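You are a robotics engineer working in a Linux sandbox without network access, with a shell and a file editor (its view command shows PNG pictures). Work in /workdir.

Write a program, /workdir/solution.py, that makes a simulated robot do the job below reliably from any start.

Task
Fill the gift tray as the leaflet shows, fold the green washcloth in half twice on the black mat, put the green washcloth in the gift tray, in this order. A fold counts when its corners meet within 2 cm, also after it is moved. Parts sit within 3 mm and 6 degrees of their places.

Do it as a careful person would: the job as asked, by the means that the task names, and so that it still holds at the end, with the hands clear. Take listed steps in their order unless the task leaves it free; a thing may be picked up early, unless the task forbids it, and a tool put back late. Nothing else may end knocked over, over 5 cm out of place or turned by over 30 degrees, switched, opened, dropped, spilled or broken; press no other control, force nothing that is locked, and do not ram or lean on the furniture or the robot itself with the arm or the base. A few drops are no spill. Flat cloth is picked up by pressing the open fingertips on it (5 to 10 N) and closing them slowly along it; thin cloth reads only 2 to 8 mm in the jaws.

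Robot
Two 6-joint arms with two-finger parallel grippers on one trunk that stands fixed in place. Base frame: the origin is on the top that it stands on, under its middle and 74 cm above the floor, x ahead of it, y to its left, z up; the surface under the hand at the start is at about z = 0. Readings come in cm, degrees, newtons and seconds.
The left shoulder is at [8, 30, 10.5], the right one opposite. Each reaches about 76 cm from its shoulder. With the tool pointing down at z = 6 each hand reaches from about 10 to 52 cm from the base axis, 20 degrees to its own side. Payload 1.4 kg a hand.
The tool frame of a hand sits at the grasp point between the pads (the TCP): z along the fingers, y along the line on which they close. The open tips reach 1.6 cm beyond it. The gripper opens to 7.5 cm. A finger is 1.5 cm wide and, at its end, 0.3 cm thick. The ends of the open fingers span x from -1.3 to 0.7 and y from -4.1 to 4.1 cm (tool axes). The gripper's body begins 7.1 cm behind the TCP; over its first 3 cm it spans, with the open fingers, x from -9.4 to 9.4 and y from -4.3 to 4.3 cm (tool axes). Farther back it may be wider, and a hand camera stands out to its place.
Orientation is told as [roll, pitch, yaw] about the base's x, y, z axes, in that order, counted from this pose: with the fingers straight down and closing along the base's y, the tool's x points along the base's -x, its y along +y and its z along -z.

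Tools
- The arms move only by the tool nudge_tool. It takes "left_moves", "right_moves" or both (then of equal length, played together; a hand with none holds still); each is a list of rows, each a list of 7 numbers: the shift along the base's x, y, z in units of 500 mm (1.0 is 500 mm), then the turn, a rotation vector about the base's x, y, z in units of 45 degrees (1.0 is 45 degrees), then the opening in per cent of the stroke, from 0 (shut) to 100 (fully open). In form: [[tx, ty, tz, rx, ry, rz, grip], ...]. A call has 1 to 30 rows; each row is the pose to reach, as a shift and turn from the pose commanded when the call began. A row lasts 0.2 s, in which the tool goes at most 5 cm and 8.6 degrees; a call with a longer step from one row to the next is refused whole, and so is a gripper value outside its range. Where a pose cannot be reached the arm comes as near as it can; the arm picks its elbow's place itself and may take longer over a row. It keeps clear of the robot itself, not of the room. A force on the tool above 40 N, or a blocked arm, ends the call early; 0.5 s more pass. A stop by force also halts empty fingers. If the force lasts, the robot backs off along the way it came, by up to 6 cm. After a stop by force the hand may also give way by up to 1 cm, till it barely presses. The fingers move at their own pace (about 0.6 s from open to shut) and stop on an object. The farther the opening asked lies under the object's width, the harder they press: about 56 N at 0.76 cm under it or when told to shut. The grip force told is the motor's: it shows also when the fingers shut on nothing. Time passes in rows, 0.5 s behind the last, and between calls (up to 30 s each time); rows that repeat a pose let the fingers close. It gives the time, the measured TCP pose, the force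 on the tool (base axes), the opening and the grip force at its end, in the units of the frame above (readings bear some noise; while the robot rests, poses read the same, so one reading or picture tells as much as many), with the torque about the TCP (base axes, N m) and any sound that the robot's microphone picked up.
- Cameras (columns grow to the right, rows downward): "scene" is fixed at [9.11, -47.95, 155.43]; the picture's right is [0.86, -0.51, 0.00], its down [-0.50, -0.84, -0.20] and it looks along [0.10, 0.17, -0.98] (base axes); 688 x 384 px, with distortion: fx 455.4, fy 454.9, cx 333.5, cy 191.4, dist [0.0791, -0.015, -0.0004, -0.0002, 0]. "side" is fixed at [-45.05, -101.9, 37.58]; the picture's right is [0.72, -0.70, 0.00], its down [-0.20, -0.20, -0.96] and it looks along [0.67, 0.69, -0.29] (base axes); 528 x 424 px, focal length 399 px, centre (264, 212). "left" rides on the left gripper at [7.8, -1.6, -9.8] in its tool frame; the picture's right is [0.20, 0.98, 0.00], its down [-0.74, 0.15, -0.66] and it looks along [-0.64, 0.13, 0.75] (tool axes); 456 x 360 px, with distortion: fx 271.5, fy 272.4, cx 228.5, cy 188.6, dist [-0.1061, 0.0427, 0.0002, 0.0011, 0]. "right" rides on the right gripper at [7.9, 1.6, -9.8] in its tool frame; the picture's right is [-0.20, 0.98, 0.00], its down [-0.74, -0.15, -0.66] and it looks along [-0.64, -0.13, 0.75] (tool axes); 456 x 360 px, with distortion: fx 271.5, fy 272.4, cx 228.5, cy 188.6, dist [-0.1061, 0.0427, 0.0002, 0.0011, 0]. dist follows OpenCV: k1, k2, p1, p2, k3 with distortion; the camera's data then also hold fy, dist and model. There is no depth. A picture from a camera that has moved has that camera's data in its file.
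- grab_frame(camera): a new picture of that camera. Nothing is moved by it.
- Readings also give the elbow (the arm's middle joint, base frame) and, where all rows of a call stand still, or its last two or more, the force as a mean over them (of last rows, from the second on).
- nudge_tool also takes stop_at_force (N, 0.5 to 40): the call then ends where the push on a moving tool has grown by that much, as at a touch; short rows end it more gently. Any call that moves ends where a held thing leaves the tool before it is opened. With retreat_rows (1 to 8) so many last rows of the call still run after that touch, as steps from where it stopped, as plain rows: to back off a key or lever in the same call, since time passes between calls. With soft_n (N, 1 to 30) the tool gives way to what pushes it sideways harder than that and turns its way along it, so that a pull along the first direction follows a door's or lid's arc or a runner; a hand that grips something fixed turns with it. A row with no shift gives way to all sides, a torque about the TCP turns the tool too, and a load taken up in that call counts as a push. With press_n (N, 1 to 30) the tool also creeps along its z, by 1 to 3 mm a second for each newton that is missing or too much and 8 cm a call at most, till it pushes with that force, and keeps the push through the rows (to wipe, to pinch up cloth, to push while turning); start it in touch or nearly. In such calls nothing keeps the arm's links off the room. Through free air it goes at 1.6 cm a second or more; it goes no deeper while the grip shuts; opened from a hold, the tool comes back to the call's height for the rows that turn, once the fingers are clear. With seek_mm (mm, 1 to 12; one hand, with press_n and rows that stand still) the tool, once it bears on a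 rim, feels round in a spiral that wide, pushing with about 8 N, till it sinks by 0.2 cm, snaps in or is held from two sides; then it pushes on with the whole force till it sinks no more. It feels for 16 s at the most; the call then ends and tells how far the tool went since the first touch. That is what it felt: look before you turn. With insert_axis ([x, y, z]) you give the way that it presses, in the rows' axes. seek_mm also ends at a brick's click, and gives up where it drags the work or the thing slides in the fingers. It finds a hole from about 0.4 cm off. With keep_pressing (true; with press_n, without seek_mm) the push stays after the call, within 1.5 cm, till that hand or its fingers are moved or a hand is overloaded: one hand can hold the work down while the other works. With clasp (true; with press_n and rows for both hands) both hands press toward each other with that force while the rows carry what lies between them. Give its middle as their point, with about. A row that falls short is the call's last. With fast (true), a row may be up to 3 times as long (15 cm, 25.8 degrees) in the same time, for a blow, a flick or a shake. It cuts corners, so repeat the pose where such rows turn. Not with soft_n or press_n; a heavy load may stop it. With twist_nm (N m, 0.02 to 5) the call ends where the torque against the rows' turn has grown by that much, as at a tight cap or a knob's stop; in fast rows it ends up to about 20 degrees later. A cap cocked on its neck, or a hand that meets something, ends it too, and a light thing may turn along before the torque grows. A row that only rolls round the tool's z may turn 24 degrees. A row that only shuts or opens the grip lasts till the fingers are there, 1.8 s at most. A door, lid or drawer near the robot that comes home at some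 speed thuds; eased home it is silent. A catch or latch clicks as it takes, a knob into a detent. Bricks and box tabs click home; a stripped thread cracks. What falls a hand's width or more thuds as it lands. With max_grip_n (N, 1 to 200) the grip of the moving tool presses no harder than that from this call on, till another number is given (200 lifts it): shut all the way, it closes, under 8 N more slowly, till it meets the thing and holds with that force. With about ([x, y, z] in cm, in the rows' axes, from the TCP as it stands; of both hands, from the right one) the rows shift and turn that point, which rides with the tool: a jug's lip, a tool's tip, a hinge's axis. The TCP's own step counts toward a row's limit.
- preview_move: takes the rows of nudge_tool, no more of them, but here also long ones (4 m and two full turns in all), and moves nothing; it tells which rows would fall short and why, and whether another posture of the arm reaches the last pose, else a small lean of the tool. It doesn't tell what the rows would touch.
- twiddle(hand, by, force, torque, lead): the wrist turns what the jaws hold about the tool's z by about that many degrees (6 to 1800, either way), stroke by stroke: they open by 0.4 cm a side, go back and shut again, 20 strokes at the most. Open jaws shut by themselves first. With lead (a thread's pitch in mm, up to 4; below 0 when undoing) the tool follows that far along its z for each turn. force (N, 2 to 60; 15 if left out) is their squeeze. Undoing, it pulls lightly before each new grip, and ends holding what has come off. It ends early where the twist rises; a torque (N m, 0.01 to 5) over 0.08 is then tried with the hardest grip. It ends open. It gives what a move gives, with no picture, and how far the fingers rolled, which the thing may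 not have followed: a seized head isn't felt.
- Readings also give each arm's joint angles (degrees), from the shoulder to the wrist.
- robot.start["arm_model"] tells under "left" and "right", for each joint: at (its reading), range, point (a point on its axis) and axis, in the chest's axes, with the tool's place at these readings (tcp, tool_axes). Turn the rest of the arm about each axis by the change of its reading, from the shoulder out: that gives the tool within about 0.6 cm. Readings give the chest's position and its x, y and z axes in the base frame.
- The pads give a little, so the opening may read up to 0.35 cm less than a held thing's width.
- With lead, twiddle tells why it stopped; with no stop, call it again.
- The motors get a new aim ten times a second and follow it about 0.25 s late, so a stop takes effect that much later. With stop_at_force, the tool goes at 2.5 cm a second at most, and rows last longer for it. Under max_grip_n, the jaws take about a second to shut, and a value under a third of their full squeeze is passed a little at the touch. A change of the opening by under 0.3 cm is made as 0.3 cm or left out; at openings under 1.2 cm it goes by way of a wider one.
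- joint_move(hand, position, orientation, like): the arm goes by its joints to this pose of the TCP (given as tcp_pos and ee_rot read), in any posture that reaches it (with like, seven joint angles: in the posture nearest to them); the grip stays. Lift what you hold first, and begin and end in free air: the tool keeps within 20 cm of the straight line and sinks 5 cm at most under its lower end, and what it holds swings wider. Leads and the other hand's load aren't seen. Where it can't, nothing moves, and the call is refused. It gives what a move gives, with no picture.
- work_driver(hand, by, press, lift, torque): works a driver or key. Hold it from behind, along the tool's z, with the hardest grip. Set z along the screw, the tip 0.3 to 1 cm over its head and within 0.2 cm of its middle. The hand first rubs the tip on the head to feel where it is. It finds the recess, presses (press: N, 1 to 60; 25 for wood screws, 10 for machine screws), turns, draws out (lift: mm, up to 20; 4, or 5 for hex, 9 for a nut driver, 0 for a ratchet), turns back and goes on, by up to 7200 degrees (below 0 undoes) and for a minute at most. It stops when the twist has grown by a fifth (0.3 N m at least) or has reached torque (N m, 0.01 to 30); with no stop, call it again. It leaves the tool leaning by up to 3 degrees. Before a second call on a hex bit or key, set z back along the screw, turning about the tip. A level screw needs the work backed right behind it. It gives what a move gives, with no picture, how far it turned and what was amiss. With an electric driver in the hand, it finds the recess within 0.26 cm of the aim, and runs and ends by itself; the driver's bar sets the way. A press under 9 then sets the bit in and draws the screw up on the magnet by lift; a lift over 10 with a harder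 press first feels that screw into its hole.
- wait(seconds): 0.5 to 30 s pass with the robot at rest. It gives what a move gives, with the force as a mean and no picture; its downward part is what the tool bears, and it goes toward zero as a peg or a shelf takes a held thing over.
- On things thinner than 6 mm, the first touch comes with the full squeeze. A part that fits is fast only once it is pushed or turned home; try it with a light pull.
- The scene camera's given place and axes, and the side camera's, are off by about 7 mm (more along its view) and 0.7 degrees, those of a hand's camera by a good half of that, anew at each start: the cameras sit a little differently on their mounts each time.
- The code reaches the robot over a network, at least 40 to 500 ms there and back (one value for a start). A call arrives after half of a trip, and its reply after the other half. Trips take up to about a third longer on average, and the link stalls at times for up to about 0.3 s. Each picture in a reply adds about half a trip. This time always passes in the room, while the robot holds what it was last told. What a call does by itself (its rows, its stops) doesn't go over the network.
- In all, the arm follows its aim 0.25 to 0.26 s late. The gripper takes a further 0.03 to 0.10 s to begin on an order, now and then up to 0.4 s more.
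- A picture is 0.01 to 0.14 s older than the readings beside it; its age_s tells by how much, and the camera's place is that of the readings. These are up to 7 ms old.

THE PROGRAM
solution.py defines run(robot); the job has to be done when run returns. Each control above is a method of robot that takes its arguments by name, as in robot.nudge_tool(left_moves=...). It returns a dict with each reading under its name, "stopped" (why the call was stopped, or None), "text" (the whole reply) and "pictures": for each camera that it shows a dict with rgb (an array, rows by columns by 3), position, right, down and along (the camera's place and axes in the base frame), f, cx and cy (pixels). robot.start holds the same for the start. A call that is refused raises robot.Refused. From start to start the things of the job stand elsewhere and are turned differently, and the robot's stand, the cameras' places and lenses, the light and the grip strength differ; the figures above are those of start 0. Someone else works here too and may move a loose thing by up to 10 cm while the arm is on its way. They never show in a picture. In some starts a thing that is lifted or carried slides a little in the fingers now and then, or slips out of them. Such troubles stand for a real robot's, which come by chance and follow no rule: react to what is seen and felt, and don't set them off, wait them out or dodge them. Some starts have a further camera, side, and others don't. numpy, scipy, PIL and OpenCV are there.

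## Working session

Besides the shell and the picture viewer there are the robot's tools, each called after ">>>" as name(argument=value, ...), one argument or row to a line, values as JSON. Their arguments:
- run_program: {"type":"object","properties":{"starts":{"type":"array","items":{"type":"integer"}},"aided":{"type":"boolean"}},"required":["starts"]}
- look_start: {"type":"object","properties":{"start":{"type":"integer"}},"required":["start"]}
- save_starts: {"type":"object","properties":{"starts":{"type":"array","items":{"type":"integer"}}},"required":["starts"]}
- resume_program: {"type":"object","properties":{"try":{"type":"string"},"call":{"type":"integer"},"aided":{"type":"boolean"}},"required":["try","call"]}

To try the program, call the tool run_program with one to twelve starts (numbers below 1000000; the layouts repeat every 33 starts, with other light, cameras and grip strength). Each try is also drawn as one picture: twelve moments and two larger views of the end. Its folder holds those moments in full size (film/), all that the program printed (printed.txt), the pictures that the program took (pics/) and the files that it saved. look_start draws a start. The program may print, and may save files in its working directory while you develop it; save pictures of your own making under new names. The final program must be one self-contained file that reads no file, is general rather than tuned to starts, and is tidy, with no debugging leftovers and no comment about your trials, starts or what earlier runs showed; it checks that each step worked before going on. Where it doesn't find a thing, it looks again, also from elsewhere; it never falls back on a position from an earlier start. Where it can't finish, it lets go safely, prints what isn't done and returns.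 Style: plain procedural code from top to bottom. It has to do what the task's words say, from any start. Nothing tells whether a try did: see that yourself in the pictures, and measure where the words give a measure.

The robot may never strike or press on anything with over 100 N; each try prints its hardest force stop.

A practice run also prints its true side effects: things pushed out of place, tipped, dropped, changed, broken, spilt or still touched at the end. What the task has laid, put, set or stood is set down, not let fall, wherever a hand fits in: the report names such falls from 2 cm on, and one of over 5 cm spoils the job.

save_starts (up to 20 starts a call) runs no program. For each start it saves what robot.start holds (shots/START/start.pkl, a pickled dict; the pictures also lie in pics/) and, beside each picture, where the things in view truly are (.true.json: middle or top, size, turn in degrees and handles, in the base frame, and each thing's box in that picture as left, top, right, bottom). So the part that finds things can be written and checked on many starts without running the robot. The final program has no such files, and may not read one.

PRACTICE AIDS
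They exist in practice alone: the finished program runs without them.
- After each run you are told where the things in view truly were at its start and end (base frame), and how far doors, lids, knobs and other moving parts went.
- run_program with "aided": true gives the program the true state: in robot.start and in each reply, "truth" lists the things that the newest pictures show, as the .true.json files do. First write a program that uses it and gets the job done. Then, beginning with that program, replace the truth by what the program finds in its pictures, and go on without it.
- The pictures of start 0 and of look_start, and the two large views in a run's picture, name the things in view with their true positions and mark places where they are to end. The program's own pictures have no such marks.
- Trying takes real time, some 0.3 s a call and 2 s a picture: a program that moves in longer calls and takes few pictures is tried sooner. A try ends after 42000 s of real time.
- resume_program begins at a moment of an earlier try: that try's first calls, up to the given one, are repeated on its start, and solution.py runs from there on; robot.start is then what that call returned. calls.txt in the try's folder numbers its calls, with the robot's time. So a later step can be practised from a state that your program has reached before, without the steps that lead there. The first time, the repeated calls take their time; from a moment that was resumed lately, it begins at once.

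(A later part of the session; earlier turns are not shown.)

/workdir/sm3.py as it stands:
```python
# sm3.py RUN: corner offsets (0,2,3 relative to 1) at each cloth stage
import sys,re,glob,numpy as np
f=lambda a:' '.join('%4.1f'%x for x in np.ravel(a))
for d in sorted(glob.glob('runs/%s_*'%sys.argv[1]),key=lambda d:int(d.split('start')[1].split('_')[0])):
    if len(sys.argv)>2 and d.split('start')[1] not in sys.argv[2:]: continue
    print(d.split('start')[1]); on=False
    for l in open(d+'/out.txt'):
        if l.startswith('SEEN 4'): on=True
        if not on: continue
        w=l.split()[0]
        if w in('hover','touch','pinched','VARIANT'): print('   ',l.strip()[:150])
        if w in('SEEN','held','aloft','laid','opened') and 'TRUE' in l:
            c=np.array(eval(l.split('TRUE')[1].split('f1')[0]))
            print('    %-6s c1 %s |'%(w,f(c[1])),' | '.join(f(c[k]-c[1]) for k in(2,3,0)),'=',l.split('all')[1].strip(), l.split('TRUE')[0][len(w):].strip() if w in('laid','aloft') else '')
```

```bash
cd /workdir && cat src/x11.py src/xlib.py src/dev.py src/w_run.py; sed -n 1,110p src/a_core.py
```

```text
def cloth_only(robot):
    start_up(robot)
    find_tray_and_mat(); study_tray()
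    state.parts[:] = []
    for kind in ('glass',) + CANDLES:
        for t in true('votive glass' if kind == 'glass' else kind + ' votive candle'):
            state.parts.append(SimpleNamespace(kind=kind, foot=np.r_[t['centre'][:2], 0], axis=UP, loose=True, blur=0))
    put_in_tray(second_fold(first_fold(see_cloth(on_mat(CORNER_SIGNS * CLOTH_SIZE / 2 + UP * MAT_SIZE[2]), 1))))
def splay(value):
    global SPLAY
    SPLAY = value
    for k, lead, dot in ((1, .12, -.92), (2, 0, .7), (4, .05, .86)): PINCHES[k].lead = lead + value * dot
def MAIN(robot):
    global STRETCH_LEAD, STRETCH_DEPTH
    n = START // 33 % 4
    STRETCH_LEAD, STRETCH_DEPTH = .12, (.3, -.2)[n % 2]
    SIDE_IN['right'] = (1.3, 2.1)[n // 2]
    log('VARIANT', STRETCH_DEPTH, SIDE_IN['right'])
    cloth_only(robot)
def dev_setup(robot):
    start_up(robot)
    for h in SIDE: register_fingers(make_view(h, robot.start['pictures'][h]))
    global DY
    DY = dy = 30 if START % 33 in (13, 19, 24) else 0
    state.estimate[SLOT['tray']] = [28.8, -32 + dy, 0]; state.estimate[SLOT['mat']] = [29.8, 1.5 + dy, 0]
    u = unit(np.array([17, 0, 26.5])); state.leaflet = make_pose(np.array([55.7, -25 + dy, 13.3]), np.column_stack([np.cross([0, 1, 0], u), [0, 1, 0], u]))
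    for t in true('votive glass') + sum([true(c + ' votive candle') for c in ('blue', 'purple', 'cream', 'pink')], []):
        state.parts.append(SimpleNamespace(foot=np.r_[t['centre'][:2], 0], radius=t['size'][0] / 2, height=t['size'][2], wick=0))
    return dy
def mine(P): return apply(flat_pose(known('mat')) @ np.linalg.inv(flat_pose([29.8, 1.5 + DY, 0])), P)
def dev_calibrate():
    for k, (l, r) in enumerate([(((22, 17, 13), -30, 5), ((24, -16, 13), 30, 5)), (((38, 19, 12), -70, 10), ((36, -18, 13), 70, 15)), (((40, 15, 11), 0, 15), ((38, -12, 12), 10, 20))]):
        if DY: l, r = [(((26, 45, 13), 20, 5), ((22, 5, 13), 60, 10)), (((38, 45, 12), -40, 10), ((34, 0, 13), 70, 20)), (((38, 24, 11), 20, 15), ((24, 16, 12), 70, 25))][k]
        travel({'left': tool_pose(*l), 'right': tool_pose(*r)}, OPEN)
        for h in SIDE: register(look(h), sweep=45 if k == 0 else 0)
def cloth(tag, cams=('scene',)):
    TAG[0] = tag
    for c in cams: look(c)
    t = true('green washcloth')[0]; c = np.array(t['own_corners']); TAG[0] = ''
    d = np.linalg.norm(c[:, None] - c, axis=2)
    log('CLOTH', tag, c.tolist(), 'top', t['top_z'], 'open', t.get('lies_open'), 'f1 %.1f %.1f all %.1f' % (d[0, 3], d[1, 2], d.max()), 'outline', np.array(t['corners'])[:, :2].tolist())
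    return mine(c)
# ======================= development wrapper (not part of the final program)
import os, pickle, builtins, traceback, time as _time
np.set_printoptions(precision=2, suppress=True, linewidth=220)
_out = open('out.txt', 'w')
def cloth_truth():
    t = true('green washcloth')
    if not t: return ''
    c = np.array(t[0]['own_corners']); d = np.linalg.norm(c[:, None, :2] - c[:, :2], axis=2)
    return 'TRUE %s f1 %.1f %.1f all %.1f' % (c.tolist(), d[0, 3], d[1, 2], d.max())
def log(*a): builtins.print(*a, file=_out, flush=True)
def print(*a, **k): log('PRINT', *a); builtins.print(*a, **k)
START = int(os.getcwd().split('start')[-1].split('_')[0]) if 'start' in os.getcwd() else 0
LOG = []; TRUTH = {}; TAG = ['']
def true(name): return TRUTH.get(name, [])
def snapshot(): return {k: pickle.loads(pickle.dumps(v)) for k, v in vars(state).items() if k not in ('robot', 'greys', 'reading', 'views')}
class Spy:
    def __init__(s, robot):
        s.robot = robot; s.start = robot.start; s.n = 0; s.last = s.lean(robot.start); s.see(robot.start)
        LOG.append(dict(kind='start', start={k: v for k, v in robot.start.items()}))
    def lean(s, r): return {k: v for k, v in r.items() if k not in ('pictures', 'truth', 'text', 'arm_model')}
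    def see(s, r):
        if r.get('truth'):
            for n in {t['name'] for t in r['truth']}: TRUTH[n] = [t for t in r['truth'] if t['name'] == n]
    def __getattr__(s, name):
        if name == 'Refused': return s.robot.Refused
        def call(**k):
            t = _time.time(); r = getattr(s.robot, name)(**k); s.n += 1; s.see(r)
            if name == 'grab_frame':
                import inspect
                who = '<'.join(f.function for f in inspect.stack(0)[1:5] if f.function not in ('look', 'call'))
                LOG.append(dict(kind='pic', n=s.n, cam=k['camera'], tag=TAG[0], who=who, pic=r['pictures'][k['camera']], truth=r.get('truth'), r=s.last, state=snapshot()))
                log(f"#{s.n} pic {k['camera']} {who}")
            elif name != 'preview_move':
                s.last = s.lean(r); hs = [h for h in SIDE if h + '_moves' in k] or list(SIDE)
                extra = r["text"].split("chest axes")[-1].split("]]", 1)[-1].replace("\n", " ").strip()[:260]
                n = len(k.get(hs[0] + '_moves', []))
                LOG.append(dict(kind='move', n=s.n, args=k, r=s.last, extra=extra))
                log(f"#{s.n} t={r['time_s']} {n}r {_time.time()-t:.0f}s", {a: b for a, b in k.items() if 'moves' not in a} or '', *[f"| {h[0]} {r[h+'_tcp_pos']} {r[h+'_ee_rot']} F{r[h+'_force']} g{r[h+'_finger_gap']}" for h in hs], r['stopped'] or '', extra)
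            return r
        return call
def run(robot):
    try: MAIN(Spy(robot))
    except Exception: log(traceback.format_exc()); builtins.print('EXC', traceback.format_exc()[-300:])
    finally: pickle.dump(LOG, open('log.pkl', 'wb'))
def TRUE_MAT(): return np.array([29.8, 1.5 + 30 * (START % 33 in (13, 19, 24)), 0])
def dev_look(hand): look(hand); return ''
# ---------------------------------------------------------------- the job

def clear_hands():
    """Sets down whatever a hand still holds, and takes both hands back to where they began."""
    for hand in SIDE:
        if state.opening[hand] == 0:
            if finger_gap(hand) > 0.12:
                press_down([hand], 5, 30)
            grip([hand], [min(finger_gap(hand) + 1.5, OPEN)] * 2)
            follow({hand: eased(hand, [backed_off(hand_pose(hand), 7)])}, step=2)
    for hand in sorted(SIDE, key=at_rest):
        travel({hand: state.home[hand]}, OPEN)


def run(robot):
    start_up(robot)
    to_do = ['fill the gift tray', 'fold the washcloth', 'fold it again', 'put it in the tray']
    try:
        find_tray_and_mat()
        fill_tray()
        to_do.pop(0)
        corners = first_fold(see_cloth(on_mat(CORNER_SIGNS * CLOTH_SIZE / 2 + UP * MAT_SIZE[2]), 1))
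        to_do.pop(0)
        corners = second_fold(corners)
        to_do.pop(0)
        put_in_tray(corners)
        print('Done: the tray is filled and the folded washcloth lies in it.')
    except (GiveUp, robot.Refused) as reason:
        print(f'Not done: {", ".join(to_do)} ({reason}).')
    try:
        clear_hands()
    except (GiveUp, robot.Refused) as reason:
        print(f'Not done: clear the hands ({reason}).')
"""Fill the gift tray, fold the washcloth twice and lay it in the tray.

Lengths are in cm. A pose is a 4 x 4 matrix in the base frame. The arms' readings are
a few degrees off, so every hand picture of the tray or the mat refines a model of that
error, and all poses below are true poses unless they are called 'read'.
"""
from itertools import combinations, permutations, product
from types import SimpleNamespace

import cv2
import numpy as np
from scipy.spatial.transform import Rotation

# The robot.
SIDE = {'left': 1, 'right': -1}
UP = np.array([0.0, 0.0, 1.0])
DOWN = [0, 0, -1]
FLAT = np.array([1.0, 1.0, 0.0])
POINTING_DOWN = np.diag([-1.0, 1.0, -1.0])
SHOULDER_RADIUS, UPPER_ARM, FOREARM, WRIST_LINK = 2.0, 26.4, 25.23, 7.46
WRIST_CENTRE = np.array([-4.4, 0.0, -16.5])
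JOINT_LOW = np.radians([-140, -80, 14, -84, -80, -113])
JOINT_HIGH = np.radians([140, 110, 152, 84, 80, 113])
ELBOW_OFFSET = np.radians(13.75)
OPEN = 7.5
TIP = 1.4
FINGER_ENDS = np.array([[-0.7, 0.0, TIP], [0.7, 0.0, TIP]])
REACH = 68
TABLE_BACK = -9
MAST_RADIUS = 4.8
FOOT_SIZE = np.array([7.5, 20.5, 4.0])

# The things of the job.
TRAY_SIZE = np.array([24.4, 28.4, 2.8])
TRAY_WALL = 0.6
STRIP_EDGE = -6.4
BAY_CENTRE = np.array([0.0, 3.6, 0.6])
BAY_SIZE = np.array([23.2, 20.0, 30.0])
RECESSES = np.array([[x, -10.3, 2.65] for x in (9.0, 3.0, -3.0, -9.0)])
RECESS_RADIUS = 2.59
MAT_SIZE = np.array([31.0, 32.0, 0.3])
LEAFLET_SIZE, PROP_SIZE = np.array([32.0, 42.0, 1.0]), np.array([32.0, 27.0, 16.0])
LEAFLET_SLOPE = np.radians(57)
DRAWING_CENTRE, DRAWING_SCALE = np.array([6.55, -10.1, 0.0]), 0.443
CLOTH_SIZE = np.array([28.3, 28.3, 0.6])
CORNER_SIGNS = np.array([[-1, 1, 0], [-1, -1, 0], [1, -1, 0], [1, 1, 0]])
CANDLES = ('blue', 'purple', 'cream', 'pink')
SIZES = {'glass': (2.5, 3.5), **{colour: (2.07, 5.95) for colour in CANDLES}}
WICK, ROUNDING = 0.8, 0.05
GRIP_HEIGHT = {'glass': 3.4, **{colour: 5.2 for colour in CANDLES}}
SEAT_HEIGHT = {'glass': 1.6, **{colour: 2.15 for colour in CANDLES}}
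PILE_HEIGHT = {1: 0.6, 2: 1.0, 4: 2.0}
PILE_SIDES = {layers: CLOTH_SIZE[0] / np.array(parts)
              for layers, parts in ((1, [1, 1, 1, 1]), (2, [1, 2, 1, 2]), (4, [2, 2, 2, 2]))}

# How cloth of one, two and four layers is pinched at an edge.
#   depth, margin: how far in the inner finger stands, and how far out the outer one
#   pile, tilt: how much higher the inner finger stands, and the greatest tilt for that
#   lead: by what share of the stroke the hand runs ahead, since the soft arm lags
#   lean, force, gap: the hand's lean, its push, and the least gap of a good pinch
PINCHES = {
    1: SimpleNamespace(depth=3.2, margin=1.1, pile=0.3, tilt=5, lead=0.055,
                       lean=18, force=7, gap=0.29),
    2: SimpleNamespace(depth=3.6, margin=1.4, pile=0.5, tilt=10, lead=0.05,
                       lean=3, force=7, gap=0.55),
    4: SimpleNamespace(depth=5.2, margin=1.3, pile=1.25, tilt=22, lead=0.11,
                       lean=5, force=4, gap=0.62)}
PINCH_ATTEMPTS = 5
SPLAY, STRETCH_LEAD, STRETCH_DEPTH = 0.07, 0.0, 0.7
LAST_DROP = 1.5
SIDE_IN = {'left': 1.3, 'right': 1.3}

# By how many degrees the folded cloth twists as it hangs from its corner.
TWIST = 5

# Hue and its spread (degrees), least and greatest saturation, least brightness.
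COLOURS = {'glass': (15, 17, 0.2, 2, 0.12), 'wood': (31, 6, 0.32, 2, 0.12),
           'cloth': (135, 45, 0.13, 2, 0.12), 'blue': (212, 14, 0.3, 2, 0.2),
           'purple': (265, 20, 0.25, 2, 0.2), 'pink': (339, 18, 0.2, 2, 0.25),
           'cream': (48, 18, 0.075, 0.3, 0.33)}

# The hand's lean as it takes a fallen part, and as it lets that part rock onto its foot.
RIGHTING_LEANS = 45, -33

# How far from its middle an end of a fallen part is judged, and how uneven a foot looks at most.
PLAIN_FOOT = {'glass': (2.0, 0.52), 'blue': (0.9, 0.12), 'purple': (0.9, 0.12),
              'cream': (0.9, 0.055), 'pink': (0.9, 0.12)}

# A grasp that costs more than this has too little room for comfort.
TIGHT = 100

# A part whose place is known better than this is sure; any other is worth a closer look.
SURE = 1.2

# What the pictures refine: name -> how far off it may be at first (cm and radians).
ARM_DOUBT = [1.0, 0.5, 0.5] + list(np.radians([0.4, 1.0, 0.6, 0.8, 0.6, 2.7, 2.2, 2.7]))
MOUNT_DOUBT = [0.4, 0.4, 0.4] + list(np.radians([0.6] * 3))
FIXED_DOUBT = [0.8, 0.8, 0.8] + list(np.radians([0.8] * 3))
PLACE_DOUBT = [2.5, 2.5, np.radians(4)]
DOUBT = {'left': ARM_DOUBT, 'right': ARM_DOUBT,
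         'left camera': MOUNT_DOUBT, 'right camera': MOUNT_DOUBT,
         'scene camera': FIXED_DOUBT, 'side camera': FIXED_DOUBT,
         'tray': PLACE_DOUBT, 'mat': PLACE_DOUBT}
PLAY = [0.12, 0.12, 0.12] + list(np.radians([0.3] * 3))
SLOT = {name: np.arange(end - len(DOUBT[name]), end)
        for name, end in zip(DOUBT, np.cumsum([len(d) for d in DOUBT.values()]))}

state = SimpleNamespace()
```

```bash
cd /workdir && cat src/c_motion.py; cat sm.py sm5.py sm6.py
```

```text
# ---------------------------------------------------------------- keeping clear

def hand_balls(hand, opening):
    """The hand as balls (x, y, z, radius) in the tool's frame."""
    balls = []
    for z, back, thick in ((1.6, -0.6, 0.3), (0.4, -1.5, 0.5), (-0.8, -2.4, 0.7), (-2, -3.3, 1.0),
                           (-3.4, -5.2, 1.5), (-4.8, -9.4, 2.1), (-7, -9.4, 2.2)):
        for x in np.linspace(back, 0.8, int(2.5 - back / 1.5)):
            balls += [[x, side * (opening / 2 + y), z, 0] for side in (1, -1) for y in (0, thick)]
    balls += [[x, y, -7.6, 1.3] for x in (-8, -4.4, -1) for y in (-4, 0, 4)]
    balls += [[-4.4, 0, z, 3.3] for z in (-10, -13, -16.5)]
    camera = state.mount[hand][:3, 3]
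    balls += [[*point, 0.7] for point in np.linspace([-1, 0, -11], camera, 4, endpoint=False)]
    return np.array(balls + [[*camera, 1.9]])


def to_post(points, foot, radius, height, axis=UP):
    along = (points - foot) @ axis
    out = norm(points - foot - along[..., None] * axis) - radius
    above = abs(along - height / 2) - height / 2
    return np.hypot(out.clip(0), above.clip(0)) + np.minimum(np.maximum(out, above), 0)


def to_box(points, pose, size):
    beyond = abs((points - pose[:3, 3]) @ pose[:3, :3]) - np.asarray(size) / 2
    return norm(np.maximum(beyond, 0)) + np.minimum(beyond.max(-1), 0)


def to_rod(points, first, last, radius):
    along = (last - first)[..., None, :]
    offset = points - first[..., None, :]
    share = np.clip((offset * along).sum(-1) / (along ** 2).sum(-1), 0, 1)
    return norm(offset - share[..., None] * along) - radius


def to_things(points, skip=()):
    """The distance from these points to the nearest thing around, other than those skipped."""
    away = [to_post(points, np.zeros(3), MAST_RADIUS, 150)]
    away += [to_post(points, part.foot, SIZES[part.kind][0],
                     SIZES[part.kind][1] + WICK * (part.kind in CANDLES), part.axis)
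             for part in state.parts if not any(part is other for other in skip)]
    boxes = {name: to_box(points, *box) for name, box in obstacles().items()}
    boxes['tray'] = np.maximum(boxes['tray'], -to_box(points, *bay_box()))
    return np.min(away + [distances for name, distances in boxes.items() if name not in skip], 0)


def clearance(hand, poses, opening, skip=(), load=None):
    """The least distance from the arm, and from what it holds, to the things around."""
    joints = joints_of(hand, poses)
    shoulder, elbow, wrist, centre = arm_points(hand, joints)
    balls = hand_balls(hand, opening)
    if load is not None:
        balls = np.vstack([balls, load])
    pitch = joints[..., 1:4].sum(-1) + ELBOW_OFFSET
    motor = centre + 6.5 * tilted(arm_plane(joints[..., 0])[0], pitch - np.pi / 2)
    arm = np.stack([motor, wrist, (2 * wrist + elbow) / 3, (wrist + 2 * elbow) / 3], -2)
    own = apply(poses, balls[:, :3])
    around = to_things(np.concatenate([own, arm], -2), skip) - np.r_[balls[:, 3], [4.2] * 4]
    itself = np.minimum(to_rod(own, shoulder, elbow, 4.0),
                        to_post(own, state.base[hand] * FLAT, 5.0, 13))
    return np.minimum(around.min(-1), (itself - balls[:, 3]).min(-1))


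def bay_box():
    """The free room over the floor of the tray's bay."""
    return flat_pose(known('tray')) @ translation(BAY_CENTRE), BAY_SIZE


def obstacles():
    boxes = {'tray': (shifted(flat_pose(known('tray')), UP * TRAY_SIZE[2] / 2), TRAY_SIZE)}
    for hand, base in state.base.items():
        boxes[hand + ' foot'] = translation(base * FLAT), FOOT_SIZE
    if state.leaflet is not None:
        for name, size in (('leaflet', LEAFLET_SIZE), ('prop', PROP_SIZE)):
            boxes[name] = state.leaflet @ translation(size * [0.5, 0, -0.5] + 0.5 * UP), size
    return boxes


# ---------------------------------------------------------------- moving

def between(first, last, count):
    """Evenly spaced poses after the first, up to the last."""
    shares = np.arange(1, count + 1)[:, None] / count
    turns = Rotation.from_rotvec(shares * turn_between(first, last), degrees=True).as_matrix()
    return make_pose(first[:3, 3] + shares * (last[:3, 3] - first[:3, 3]), turns @ first[:3, :3])


def eased(hand, poses):
    """The poses, tipped outward or inward by as little as brings them within reach."""
    poses = np.array(poses)
    leans = np.radians(sorted(np.arange(-30, 70), key=abs))
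    for k in np.flatnonzero(~reachable(hand, poses)):
        sideways = arm_plane(joints_of(hand, poses[k])[0])[1]
        turns = Rotation.from_rotvec(-leans[:, None] * sideways).as_matrix()
        options = make_pose(poses[k, :3, 3], turns @ poses[k, :3, :3])
        poses[k] = options[reachable(hand, options).argmax()]
    return poses


def follow(paths, step=3.5):
    """Moves the hands together through their lists of poses; returns why it stopped, if so."""
    reads = {hand: np.array([read_pose(hand), *pose_from(hand, read_joints(hand, np.array(path)))])
             for hand, path in paths.items()}
    sizes = np.max([np.maximum(norm(np.diff(read[:, :3, 3], axis=0)) / step,
                               norm(turn_between(read[:-1], read[1:])) / 7.5)
                    for read in reads.values()], 0)
    counts = np.maximum(np.ceil(sizes), 1).astype(int)
    dense = {hand: np.concatenate([read[:1], *map(between, read, read[1:], counts)])
             for hand, read in reads.items()}
    for first in range(0, counts.sum(), 30):
        rows = {hand: rows_for(poses[first], poses[first + 1:first + 31], state.opening[hand])
                for hand, poses in dense.items()}
        if nudge(rows):
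            break
    return state.reading['stopped']


def rows_for(origin, poses, openings):
    grips = np.clip(np.broadcast_to(openings, len(poses)) / OPEN * 100, 0, 100)
    shifts = poses[:, :3, 3] - origin[:3, 3]
    return np.column_stack([shifts / 50, turn_between(origin, poses) / 45, grips])


def still_rows(openings):
    return rows_for(np.eye(4), translation(np.zeros((len(openings), 3))), openings)


def nudge(rows, **options):
    moves = {hand + '_moves': np.round(table, 5).tolist() for hand, table in rows.items()}
    state.reading = state.robot.nudge_tool(**moves, **options)
    return state.reading['stopped']


def grip(hands, openings, **options):
    """Works the fingers through these openings while the hands stand still."""
    state.opening.update({hand: openings[-1] for hand in hands})
    return nudge({hand: still_rows(openings) for hand in hands}, **options)


def press_down(hands, force, rows, **options):
    """Lets the hands sink till they bear with this force, for the time of so many rows."""
    return nudge({hand: still_rows([state.opening[hand]] * rows) for hand in hands},
                 press_n=force, insert_axis=DOWN, **options)


def settle(goals, within):
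    """Makes up for the joints' sag and friction till the hands are this near to their goals."""
    for _ in range(3):
        off = {hand: [goal] for hand, goal in goals.items()
               if norm(hand_pose(hand)[:3, 3] - goal[:3, 3]) > within
               or norm(turn_between(hand_pose(hand), goal)) > 1}
        if not off:
            break
        follow(off)


def aim(view, pose):
    """The goal that brings the hand to a pose that was measured in its latest picture."""
    return hand_pose(view.camera) @ np.linalg.inv(tool_in(view)) @ pose


def swing_path(hand, first, last, height):
    """Up to this height, round the arm's base with the arm drawn in, and down to the last pose."""
    raised = eased(hand, [shifted(end, UP * max(height - end[2, 3], 0)) for end in (first, last)])
    joints = joints_of(hand, raised)
    offsets = raised[:, :3, 3] - state.base[hand]
    polar = np.column_stack([np.hypot(offsets[:, 0], offsets[:, 1]),
                             np.arctan2(offsets[:, 1], offsets[:, 0]), raised[:, 2, 3]])
    radius, angle, level = np.linspace(*polar, 61).T
    radius = radius.min() + (radius - radius.min()) ** 3 / max(np.ptp(radius), 0.01) ** 2
    places = state.base[hand] * FLAT + radius[:, None] * arm_plane(angle)[0] + level[:, None] * UP
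    across = make_pose(places, pose_from(hand, np.linspace(*joints, 61))[:, :3, :3])
    legs = [np.concatenate([[first], between(first, raised[0], 15)]), across,
            np.concatenate([raised[1:], between(raised[1], last, 15)])]
    return [eased(hand, leg) for leg in legs]


def thinned(leg):
    """As few of a fine path's poses as make rows of a brisk length."""
    lengths = np.maximum(norm(np.diff(leg[:, :3, 3], axis=0)) / 3.0,
                         norm(turn_between(leg[:-1], leg[1:])) / 6.3)
    gone = np.r_[0, np.cumsum(lengths)]
    marks = np.linspace(0, gone[-1], int(np.ceil(gone[-1] - 0.02)) + 1)[1:]
    return list(leg[abs(gone - marks[:, None]).argmin(1)])


def plan_travel(hand, goal, lowest, load):
    """A way to the goal at the lowest height that keeps clear of everything."""
    here, opening = hand_pose(hand), state.opening[hand]
    ends = clearance(hand, np.array([here, goal]), opening, load=load)
    needs = min(ends[0] - 0.3, 1.0), min(ends.min() + 1.0, 1.8), min(ends[1] - 0.3, 1.0)
    best_room, best = -np.inf, None
    for height in np.arange(max(min(here[2, 3], goal[2, 3], 25), lowest), 26, 1.5):
        legs = swing_path(hand, here, goal, height)
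        room = min(clearance(hand, leg, opening, load=load).min() - need
                   for leg, need in zip(legs, needs))
        if room > best_room + 0.05:
            best_room, best = room, legs
        if room >= 0:
            break
    up, across, down = (thinned(leg) for leg in best)
    return up + up[-1:] + across + (across[-1:] if down else []) + down + [goal]


def travel(goals, opening=None, load=None):
    """Takes one or both hands through free air to their goals, or till the load slips out."""
    if opening is not None:
        state.opening.update({hand: opening for hand in goals})
    for lowest in (0, 18):
        paths = {hand: plan_travel(hand, goal, lowest, load) for hand, goal in goals.items()}
        length = max(len(path) for path in paths.values())
        stopped = follow({hand: path + path[-1:] * (length - len(path))
                          for hand, path in paths.items()})
        if not stopped or load is not None and 'held' in stopped:
            return
    raise GiveUp("something is in the arm's way")


def heading(hand, point):
    """Yaw in degrees of the way from the arm's base to the point."""
    return yaw_of(point - state.base[hand])


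# sm.py RUN [c|p]: summary of cloth / parts
import sys,re,glob,numpy as np
np.set_printoptions(precision=1,suppress=True,linewidth=200)
f=lambda a:' '.join('%.1f'%x for x in np.ravel(a))
for d in sorted(glob.glob('runs/%s_*'%sys.argv[1]),key=lambda d:int(d.split('start')[1].split('_')[0])):
    o=[]; nb=0
    for l in open(d+'/out.txt'):
        if 'c' in sys.argv[2]:
            if l.startswith('VARIANT'): o.append(l[8:].strip())
            if l.startswith('pinched'): o.append('g'+'/'.join(re.findall(r'\]\), ([\d.]+)\)',l)))
            if l.startswith('SEEN') and l[5] in'24' and 'TRUE' in l:
                c=np.array(eval(l.split('TRUE')[1].split('f1')[0]))
                if l[5]=='2': o.append('F1(%s|%s)'%(f((c[3]-c[0])[:2]),f((c[2]-c[1])[:2])))
                else: o.append('[%s|%s|%s]=%s'%(*[f((c[k]-c[1])[:2]) for k in(0,2,3)],l.split('all')[1].strip()))
            if l.startswith('WIPE'): o.append('\n      '+l.strip())
        if 'p' in sys.argv[2]:
            if l.startswith('took'): o.append(l.split()[1][:2]+('' if 'True' in l else '-'))
            if l.startswith('bring'): nb+=1
            if l.startswith('lowered'): o.append('%d:%s'%(nb,l.split()[-1])); nb=0
            if l.startswith('sought'): o.append('S'+l.split()[-1])
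        if l.startswith('PRINT') or 'Error' in l: o.append(l.strip())
        if 'force on the tool passed' in l or 'blocked' in l: o.append('STOP'+l.split()[0])
    print(d.split('start')[1],*o)
# sm5.py RUNS: one line per second fold
import sys,re,glob,numpy as np
f=lambda a:' '.join('%4.1f'%x for x in np.ravel(a))
nums=lambda l:[float(x) for x in re.findall(r'-?\d+\.?\d*',l)]
for r in sys.argv[1:]:
  for d in sorted(glob.glob('runs/%s_*'%r),key=lambda d:int(d.split('start')[1].split('_')[0])):
    two=None;four=None;n=0;gaps=[]
    for l in open(d+'/out.txt'):
        if l.startswith('SEEN 2') and 'TRUE' in l: two=np.array(eval(l.split('TRUE')[1].split('f1')[0]))
        if l.startswith('SEEN 4') and 'TRUE' in l: four=np.array(eval(l.split('TRUE')[1].split('f1')[0])); seen=nums(l.split('TRUE')[0])[1:]; break
        if two is None: continue
        if l.startswith('pinched'): p=nums(l); n+=1; gaps=[]
        if l.startswith('#') and '| l' in l and n: gaps.append(float(re.search(r' g([\d.]+)',l.split('| l')[1]).group(1)))
        if l.startswith('target'): t=l.split(None,2)[2].strip()
        if l.startswith('landed'): g=nums(l)[3]; mid=gaps[0]
    if four is None: continue
    print(r,'%4s'%d.split('start')[1],'F1',f((two[3]-two[0])[:2]),'p',f(p[:3]),'g %.2f %.2f %.2f'%(p[3],mid,g),'| c1',f((four[1]-two[1])[:2]),'|',' | '.join(f((four[k]-four[1])[:2]) for k in(2,3,0)),'| sides',f(seen[8:]),t,'' if n==1 else 'n=%d'%n)
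# sm6.py RUNS: one line per first fold
import sys,re,glob,numpy as np
f=lambda a:' '.join('%4.1f'%x for x in np.ravel(a))
nums=lambda l:[float(x) for x in re.findall(r'-?\d+\.?\d*',l)]
T=lambda l:np.array(eval(l.split('TRUE')[1].split('f1')[0]))
def pos(l,h):
    m=re.search(r'\| %s \[([^\]]*)\]'%h,l); return None if m is None else np.array(nums(m.group(1)))
for r in sys.argv[1:]:
  for d in sorted(glob.glob('runs/%s_*'%r),key=lambda d:int(d.split('start')[1].split('_')[0])):
    P={};down=None;two=None;landed=None;move=None
    for l in open(d+'/out.txt'):
        if l.startswith('SEEN 2') and 'TRUE' in l: two=T(l); break
        if l.startswith('pinched'): p=nums(l)
        if l.startswith('#') and ' pic ' not in l:
            if landed is not None and move is None: move={h:pos(l,h)-P[h] for h in 'lr'}
            for h in 'lr':
                if pos(l,h) is not None: P[h]=pos(l,h)
        if l.startswith('landed'): landed=nums(l)
        if l.startswith('down'): down=T(l)
    if two is None: continue
    o=[]
    for h,i,a,b in(('l',0,3,0),('r',4,2,1)):
        o.append('g %.2f %.2f off %s spring %s down %s -> %s'%(p[i+3],landed[i+3],f(landed[i:i+1]),f(move[h][:2]),'' if down is None else f(down[a]-down[b]),f(two[a]-two[b])))
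    print(r,'%4s'%d.split('start')[1],' || '.join(o))
```

```bash
cd /workdir && python3 sm.py 024 c; python3 sm6.py 024; python3 sm5.py 024; python3 sm3.py 024
```

```text
79 0.3 2.1 g0.35/0.35 F1(-1.1 -1.0|-0.4 -0.2) g0.81 [1.2 -2.1|-0.5 -0.4|-0.1 -2.8]=2.8 g0.87 [-0.6 -2.6|-1.3 0.0|-1.4 -2.5]=2.9
85 0.3 2.1 g0.36/0.59 F1(-1.3 -0.9|-0.5 -0.3) g0.87 [1.2 -2.1|-0.6 -0.4|0.0 -3.1]=3.1 g0.85 [0.3 -3.5|-0.7 -0.7|-0.7 -3.0]=3.5
90 0.3 2.1 g0.55/0.6 F1(-0.7 -1.1|-0.5 0.0) g0.6 [0.2 -1.6|-0.6 -0.3|-0.8 -2.1]=2.2 g0.93 [-0.2 -3.0|-0.5 -1.1|-0.8 -2.9]=3.0
112 -0.2 2.1 g0.56/0.36 F1(-1.0 -1.1|-0.8 -0.1) g0.78 [0.4 -2.3|-1.0 -0.9|-0.6 -3.1]=3.2 g0.91 [0.7 -3.4|-0.3 -1.5|0.1 -3.3]=3.5
118 -0.2 2.1 g0.62/0.25 g0.67/0.28 g0.36/0.28 g0.56/0.56 F1(-0.6 -1.2|-1.4 -0.8) g0.81 [-0.4 -2.0|-1.4 -0.7|-1.5 -2.9]=3.3 g0.87 [-1.1 -3.4|-1.3 -1.4|-1.7 -3.6]=4.0
123 -0.2 2.1 g0.58/0.36 F1(-1.0 -0.9|-0.9 -0.3) g0.86 [0.7 -2.3|-1.0 -0.4|-0.7 -2.8]=2.9 g0.84 [0.5 -3.9|-1.0 -1.5|-0.7 -3.9]=4.0
145 0.3 1.3 g0.35/0.33 F1(-1.0 -1.2|0.0 0.0) g0.86 [1.5 -2.4|-0.4 -0.6|0.3 -2.8]=2.8 g0.9 [0.0 -3.4|-0.9 -0.9|-0.5 -3.3]=3.4
151 0.3 1.3 g0.58/0.56 F1(-0.6 -0.9|0.0 0.2) g0.82 [0.6 -1.3|-0.3 0.1|0.1 -2.3]=2.4 g0.91 [-0.3 -2.2|-0.8 -0.1|-0.8 -2.0]=2.2
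156 0.3 1.3 g0.58/0.35 F1(-0.3 -0.6|-0.1 0.0) g0.84 [0.7 -1.5|-0.3 -0.2|0.0 -2.6]=2.6 g0.78 [2.6 -20.0|2.8 -18.1|2.5 -20.2]=20.4
178 -0.2 1.3 g0.35/0.32 F1(-0.7 -0.9|-0.7 -0.3) g0.84 [0.7 -2.1|-0.8 -0.4|-0.6 -2.6]=2.7 g0.75 [3.2 -21.1|2.9 -18.7|2.5 -21.1]=21.3
184 -0.2 1.3 g0.36/0.31 F1(-0.8 -0.9|-0.4 0.0) g0.75 [1.1 -1.8|-0.5 -0.3|0.1 -2.6]=2.6 g1.12 [-0.1 -2.7|-0.7 -0.8|-0.7 -2.5]=2.7
189 -0.2 1.3 g0.35/0.35 F1(-1.0 -1.0|-0.5 -0.5) g0.68 [1.0 -2.6|-0.8 -0.7|-0.3 -3.2]=3.2 g1.15 [4.3 -19.7|3.2 -17.8|3.4 -20.2]=20.5
024   79 g 0.35 0.35 off  0.1 spring -0.0  0.2 down  1.9 -1.0  1.0 -> -1.1 -1.0  1.2 || g 0.35 0.32 off -0.0 spring -0.1 -0.0 down  3.2  1.8  1.2 -> -0.4 -0.2  1.0
024   85 g 0.36 0.36 off -0.1 spring  0.2  0.2 down  1.7 -0.8  0.5 -> -1.3 -0.9  1.1 || g 0.59 0.34 off -0.1 spring -0.1 -0.5 down  3.1  1.5  1.4 -> -0.5 -0.3  1.1
024   90 g 0.55 0.50 off -0.1 spring  0.0  0.0 down  2.0 -1.3  0.7 -> -0.7 -1.1  1.3 || g 0.60 0.35 off  0.0 spring -0.0  0.0 down  3.2  1.9  1.6 -> -0.5  0.0  1.2
024  112 g 0.56 0.51 off -0.1 spring -0.2  0.0 down  1.8 -1.1  0.6 -> -1.0 -1.1  1.2 || g 0.36 0.34 off -0.1 spring -0.2 -0.2 down  2.6  1.7  1.6 -> -0.8 -0.1  1.2
024  118 g 0.56 0.50 off -0.2 spring -0.2 -0.1 down  2.3 -1.2  0.7 -> -0.6 -1.2  1.4 || g 0.56 0.50 off -0.0 spring -0.5 -0.1 down  2.8  2.0  3.6 -> -1.4 -0.8  0.1
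024  123 g 0.58 0.36 off -0.1 spring  0.0  0.2 down  1.8 -0.9  0.6 -> -1.0 -0.9  1.1 || g 0.36 0.36 off  0.0 spring -0.2 -0.2 down  2.7  1.5  1.6 -> -0.9 -0.3  1.2
024  145 g 0.35 0.35 off -0.2 spring -0.1 -0.1 down  1.6 -1.2  0.6 -> -1.0 -1.2  1.2 || g 0.33 0.33 off -0.1 spring -0.2  0.0 down  2.9  1.6  1.3 ->  0.0  0.0  1.4
024  151 g 0.58 0.35 off -0.1 spring  0.2  0.2 down  1.7 -1.0  0.6 -> -0.6 -0.9  1.3 || g 0.56 0.30 off -0.0 spring  0.0 -0.1 down  2.8  1.7  0.9 ->  0.0  0.2  1.5
024  156 g 0.58 0.35 off -0.3 spring  0.1  0.1 down  1.6 -0.5  0.6 -> -0.3 -0.6  1.4 || g 0.35 0.32 off -0.2 spring  0.1 -0.1 down  2.8  1.7  1.1 -> -0.1  0.0  1.3
024  178 g 0.35 0.35 off  0.0 spring -0.0 -0.1 down  1.7 -1.0  0.7 -> -0.7 -0.9  1.3 || g 0.32 0.29 off  0.0 spring  0.0 -0.3 down  2.3  1.2  1.1 -> -0.7 -0.3  1.2
024  184 g 0.36 0.35 off  0.1 spring  0.1  0.1 down  1.9 -0.9  0.7 -> -0.8 -0.9  1.2 || g 0.31 0.29 off -0.1 spring -0.2  0.0 down  2.5  1.5  1.0 -> -0.4  0.0  1.2
024  189 g 0.35 0.35 off -0.1 spring  0.2  0.1 down  1.7 -1.0  0.5 -> -1.0 -1.0  1.2 || g 0.35 0.33 off -0.1 spring -0.1  0.0 down  2.5  1.1  1.3 -> -0.5 -0.5  1.2
024   79 F1 -1.1 -1.0 p -0.1  0.7  0.6 g 0.81 0.70 0.70 | c1  0.0  0.1 | -0.5 -0.4 | -0.1 -2.8 |  1.2 -2.1 | sides 14.2 14.0 13.7 14.0 False [2.25 0.24 0.  ] 
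024   85 F1 -1.3 -0.9 p -0.1  0.4  0.6 g 0.87 0.81 0.81 | c1  0.0  0.0 | -0.6 -0.4 |  0.0 -3.1 |  1.2 -2.1 | sides 14.6 13.9 13.6 14.5 False [1.8 0.1 0. ] 
024   90 F1 -0.7 -1.1 p  0.1  0.5  0.6 g 0.60 0.57 0.57 | c1  0.0  0.0 | -0.6 -0.3 | -0.8 -2.1 |  0.2 -1.6 | sides 14.1 13.8 13.5 14.4 False [ 1.3 -0.   0. ] 
024  112 F1 -1.0 -1.1 p -0.1  0.6  0.6 g 0.78 0.45 0.45 | c1  0.0  0.1 | -1.0 -0.9 | -0.6 -3.1 |  0.4 -2.3 | sides 14.3 13.8 13.6 14.4 False [2.68 0.01 0.  ] 
024  118 F1 -0.6 -1.2 p  0.3  0.5  0.6 g 0.81 0.73 0.73 | c1 -0.1  0.0 | -1.4 -0.7 | -1.5 -2.9 | -0.4 -2.0 | sides 14.4 13.8 13.8 14.8 False [1.5 0.2 0. ] 
024  123 F1 -1.0 -0.9 p  0.0  0.4  0.6 g 0.86 0.77 0.77 | c1  0.0  0.0 | -1.0 -0.4 | -0.7 -2.8 |  0.7 -2.3 | sides 14.4 13.9 13.7 14.6 False [1.3 0.1 0. ] 
024  145 F1 -1.0 -1.2 p  0.0  0.7  0.6 g 0.86 0.75 0.75 | c1  0.0  0.1 | -0.4 -0.6 |  0.3 -2.8 |  1.5 -2.4 | sides 14.1 13.9 13.0 13.6 False [1.6 0.2 0. ] 
024  151 F1 -0.6 -0.9 p -0.2  0.8  0.6 g 0.82 0.70 0.70 | c1  0.0  0.0 | -0.3  0.1 |  0.1 -2.3 |  0.6 -1.3 | sides 14.0 13.9 12.4 13.5 False [1.55 0.04 0.  ] 
024  156 F1 -0.3 -0.6 p -0.0  0.7  0.6 g 0.84 0.75 0.75 | c1  0.0  0.0 | -0.3 -0.2 |  0.0 -2.6 |  0.7 -1.5 | sides 14.4 13.9 13.4 13.8 False [1.75 0.14 0.  ] 
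024  178 F1 -0.7 -0.9 p  0.0  0.5  0.6 g 0.84 0.75 0.75 | c1  0.0  0.0 | -0.8 -0.4 | -0.6 -2.6 |  0.7 -2.1 | sides 14.1 13.9 13.7 14.6 False [1.2 0.1 0. ] 
024  184 F1 -0.8 -0.9 p -0.1  0.5  0.6 g 0.75 0.69 0.69 | c1  0.0  0.0 | -0.5 -0.3 |  0.1 -2.6 |  1.1 -1.8 | sides 14.2 14.0 13.5 13.8 False [ 1.8 -0.   0. ] 
024  189 F1 -1.0 -1.0 p  0.1  0.5  0.7 g 0.68 0.60 0.62 | c1  0.0  0.0 | -0.8 -0.7 | -0.3 -3.2 |  1.0 -2.6 | sides 14.6 14.0 13.6 14.9 False [1.8 0.3 0. ] 
79
    SEEN   c1 16.4 17.6  0.6 | -0.5 -0.4  0.5 | -0.1 -2.8  0.6 |  1.2 -2.1  2.4 = 2.8 
    hover left lean 0 6 False off -0.05 open 5.65 reg 0.91 91
    touch [-0.18 -0.02  0.31]
    pinched (array([-0.54, -0.6 ,  1.25]), 0.87)
    held   c1 16.4 18.5  1.5 | -0.5 -0.2  0.7 | -0.3 -0.7  1.0 | -0.4  0.0  3.6 = 0.8 
    aloft  c1 23.8  7.2  7.7 | -0.5  0.4  0.4 | -0.6 -0.4  0.9 | -0.8  0.4  3.5 = 0.9 0.78
    laid   c1 24.3 -0.2  2.4 | -0.4  0.4  0.5 | -0.6 -0.2  1.2 | -0.7  0.9  3.6 = 1.1 [-0.07  0.96  0.83] 0.78
    opened c1 24.8 -1.5  0.9 | -1.1  0.0  0.2 | -1.5 -2.2  0.0 | -0.9 -2.1  2.1 = 2.7 
    SEEN   c1 25.1 -1.8  0.9 | -1.3  0.0  0.1 | -1.4 -2.5  0.0 | -0.6 -2.6  1.7 = 2.9 
85
    SEEN   c1 16.2 17.5  0.6 | -0.6 -0.4  0.5 |  0.0 -3.1  0.3 |  1.2 -2.1  1.4 = 3.1 
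    hover left lean 3 6 False off 0.05 open 5.65 reg 0.94 103
    touch [-0.17  0.01  0.38]
    pinched (array([-0.05, -0.68,  1.53]), 0.85)
    held   c1 16.4 18.3  1.4 | -0.6 -0.3  1.0 |  0.5 -0.7  0.3 |  0.1 -0.2  3.7 = 1.2 
    aloft  c1 23.5  7.5  7.2 | -0.8 -0.1  1.0 |  0.3 -0.9  0.4 | -0.3 -0.1  3.7 = 1.4 0.82
    laid   c1 23.9  0.4  1.7 | -0.7  0.0  1.1 |  0.2 -0.9  0.9 | -0.1  0.4  4.1 = 1.3 [-0.14  1.1   0.78] 0.81
    opened c1 23.8 -0.1  0.8 | -0.7 -0.5  0.8 | -0.8 -2.6  0.2 | -0.1 -2.6  2.8 = 2.7 
    SEEN   c1 24.0 -0.4  0.9 | -0.7 -0.7  0.6 | -0.7 -3.0  0.1 |  0.3 -3.5  1.6 = 3.5 
90
    SEEN   c1 16.4 16.3  0.6 | -0.6 -0.3  0.4 | -0.8 -2.1  0.7 |  0.2 -1.6  2.1 = 2.2 
    hover left lean 6 6 False off 0.25 open 5.65 reg 0.90 114
    touch [-0.1   0.12  0.32]
    pinched (array([-0.21, -0.93,  1.35]), 0.93)
    held   c1 16.9 18.0  0.7 | -0.7 -0.3  2.2 | -0.8 -1.4  1.8 | -1.6 -0.6  4.5 = 1.7 
    aloft  c1 24.6  8.6  7.4 | -0.4 -0.4  2.0 | -0.5 -1.4  1.5 | -1.4 -0.5  4.3 = 1.5 0.82
    laid   c1 24.4  0.4  2.0 | -0.2  0.0  1.8 | -0.3 -1.2  1.5 | -1.1  0.2  4.1 = 1.6 [-0.05  0.89  0.68] 0.82
    opened c1 24.3 -1.4  0.8 | -0.5 -1.0  0.6 | -1.2 -2.5  0.1 | -0.9 -2.5  2.3 = 2.8 
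    SEEN   c1 24.5 -1.8  0.9 | -0.5 -1.1  0.3 | -0.8 -2.9  0.0 | -0.2 -3.0  1.5 = 3.0 
112
    SEEN   c1 16.6 17.5  0.6 | -1.0 -0.9  0.3 | -0.6 -3.1  0.3 |  0.4 -2.3  1.5 = 3.2 
    hover left lean 6 6 False off -0.25 open 5.65 reg 0.89 102
    touch [0.05 0.   0.29]
    pinched (array([ 0.46, -0.94,  1.46]), 0.91)
    held   c1 17.0 18.8  1.4 | -0.9 -0.8  1.4 | -0.3 -1.3  0.6 |  0.1 -0.7  3.6 = 1.3 
    aloft  c1 23.4  8.5  7.6 | -1.1 -0.2  1.4 | -0.6 -1.2  0.8 |  0.1 -0.5  3.6 = 1.3 0.88
    laid   c1 23.6 -0.9  0.9 | -0.5  1.2  2.7 | -0.1  0.3  2.1 |  0.7  1.3  4.8 = 1.5 [-0.2   0.71  0.54] 0.87
    opened c1 23.5 -1.0  0.9 | -0.2 -1.4  0.7 | -0.2 -2.7  0.1 |  0.4 -2.4  1.7 = 2.7 
    SEEN   c1 23.5 -1.1  0.9 | -0.3 -1.5  0.6 |  0.1 -3.3  0.1 |  0.7 -3.4  1.4 = 3.5 
118
    SEEN   c1 17.3 17.4  0.6 | -1.4 -0.7  0.0 | -1.5 -2.9  0.2 | -0.4 -2.0  1.9 = 3.3 
    hover left lean 6 6 False off -0.05 open 5.65 reg 0.92 107
    touch [0.01 0.07 0.29]
    pinched (array([ 0.49, -0.64,  1.38]), 0.87)
    held   c1 17.8 19.1  1.3 | -1.2 -0.9  0.7 | -1.0 -1.6  0.7 | -1.8 -1.1  3.6 = 2.1 
    aloft  c1 24.5  8.2  8.0 | -1.3 -0.7  0.8 | -1.3 -1.5  0.9 | -1.8 -0.6  3.8 = 2.0 0.81
    laid   c1 25.4  0.4  1.8 | -1.3 -0.6  1.0 | -1.3 -1.3  1.3 | -1.8  0.0  4.0 = 1.8 [-0.05  0.81  0.51] 0.81
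    opened c1 25.4 -0.8  0.8 | -1.4 -1.3  0.3 | -2.0 -3.2  0.1 | -1.7 -2.7  2.2 = 3.8 
    SEEN   c1 25.4 -1.1  0.9 | -1.3 -1.4  0.0 | -1.7 -3.6  0.0 | -1.1 -3.4  1.6 = 4.0 Traceback (most recent call last):
  File "/workdir/sm3.py", line 10, in <module>
    w=l.split()[0]
      ~~~~~~~~~^^^
IndexError: list index out of range
```

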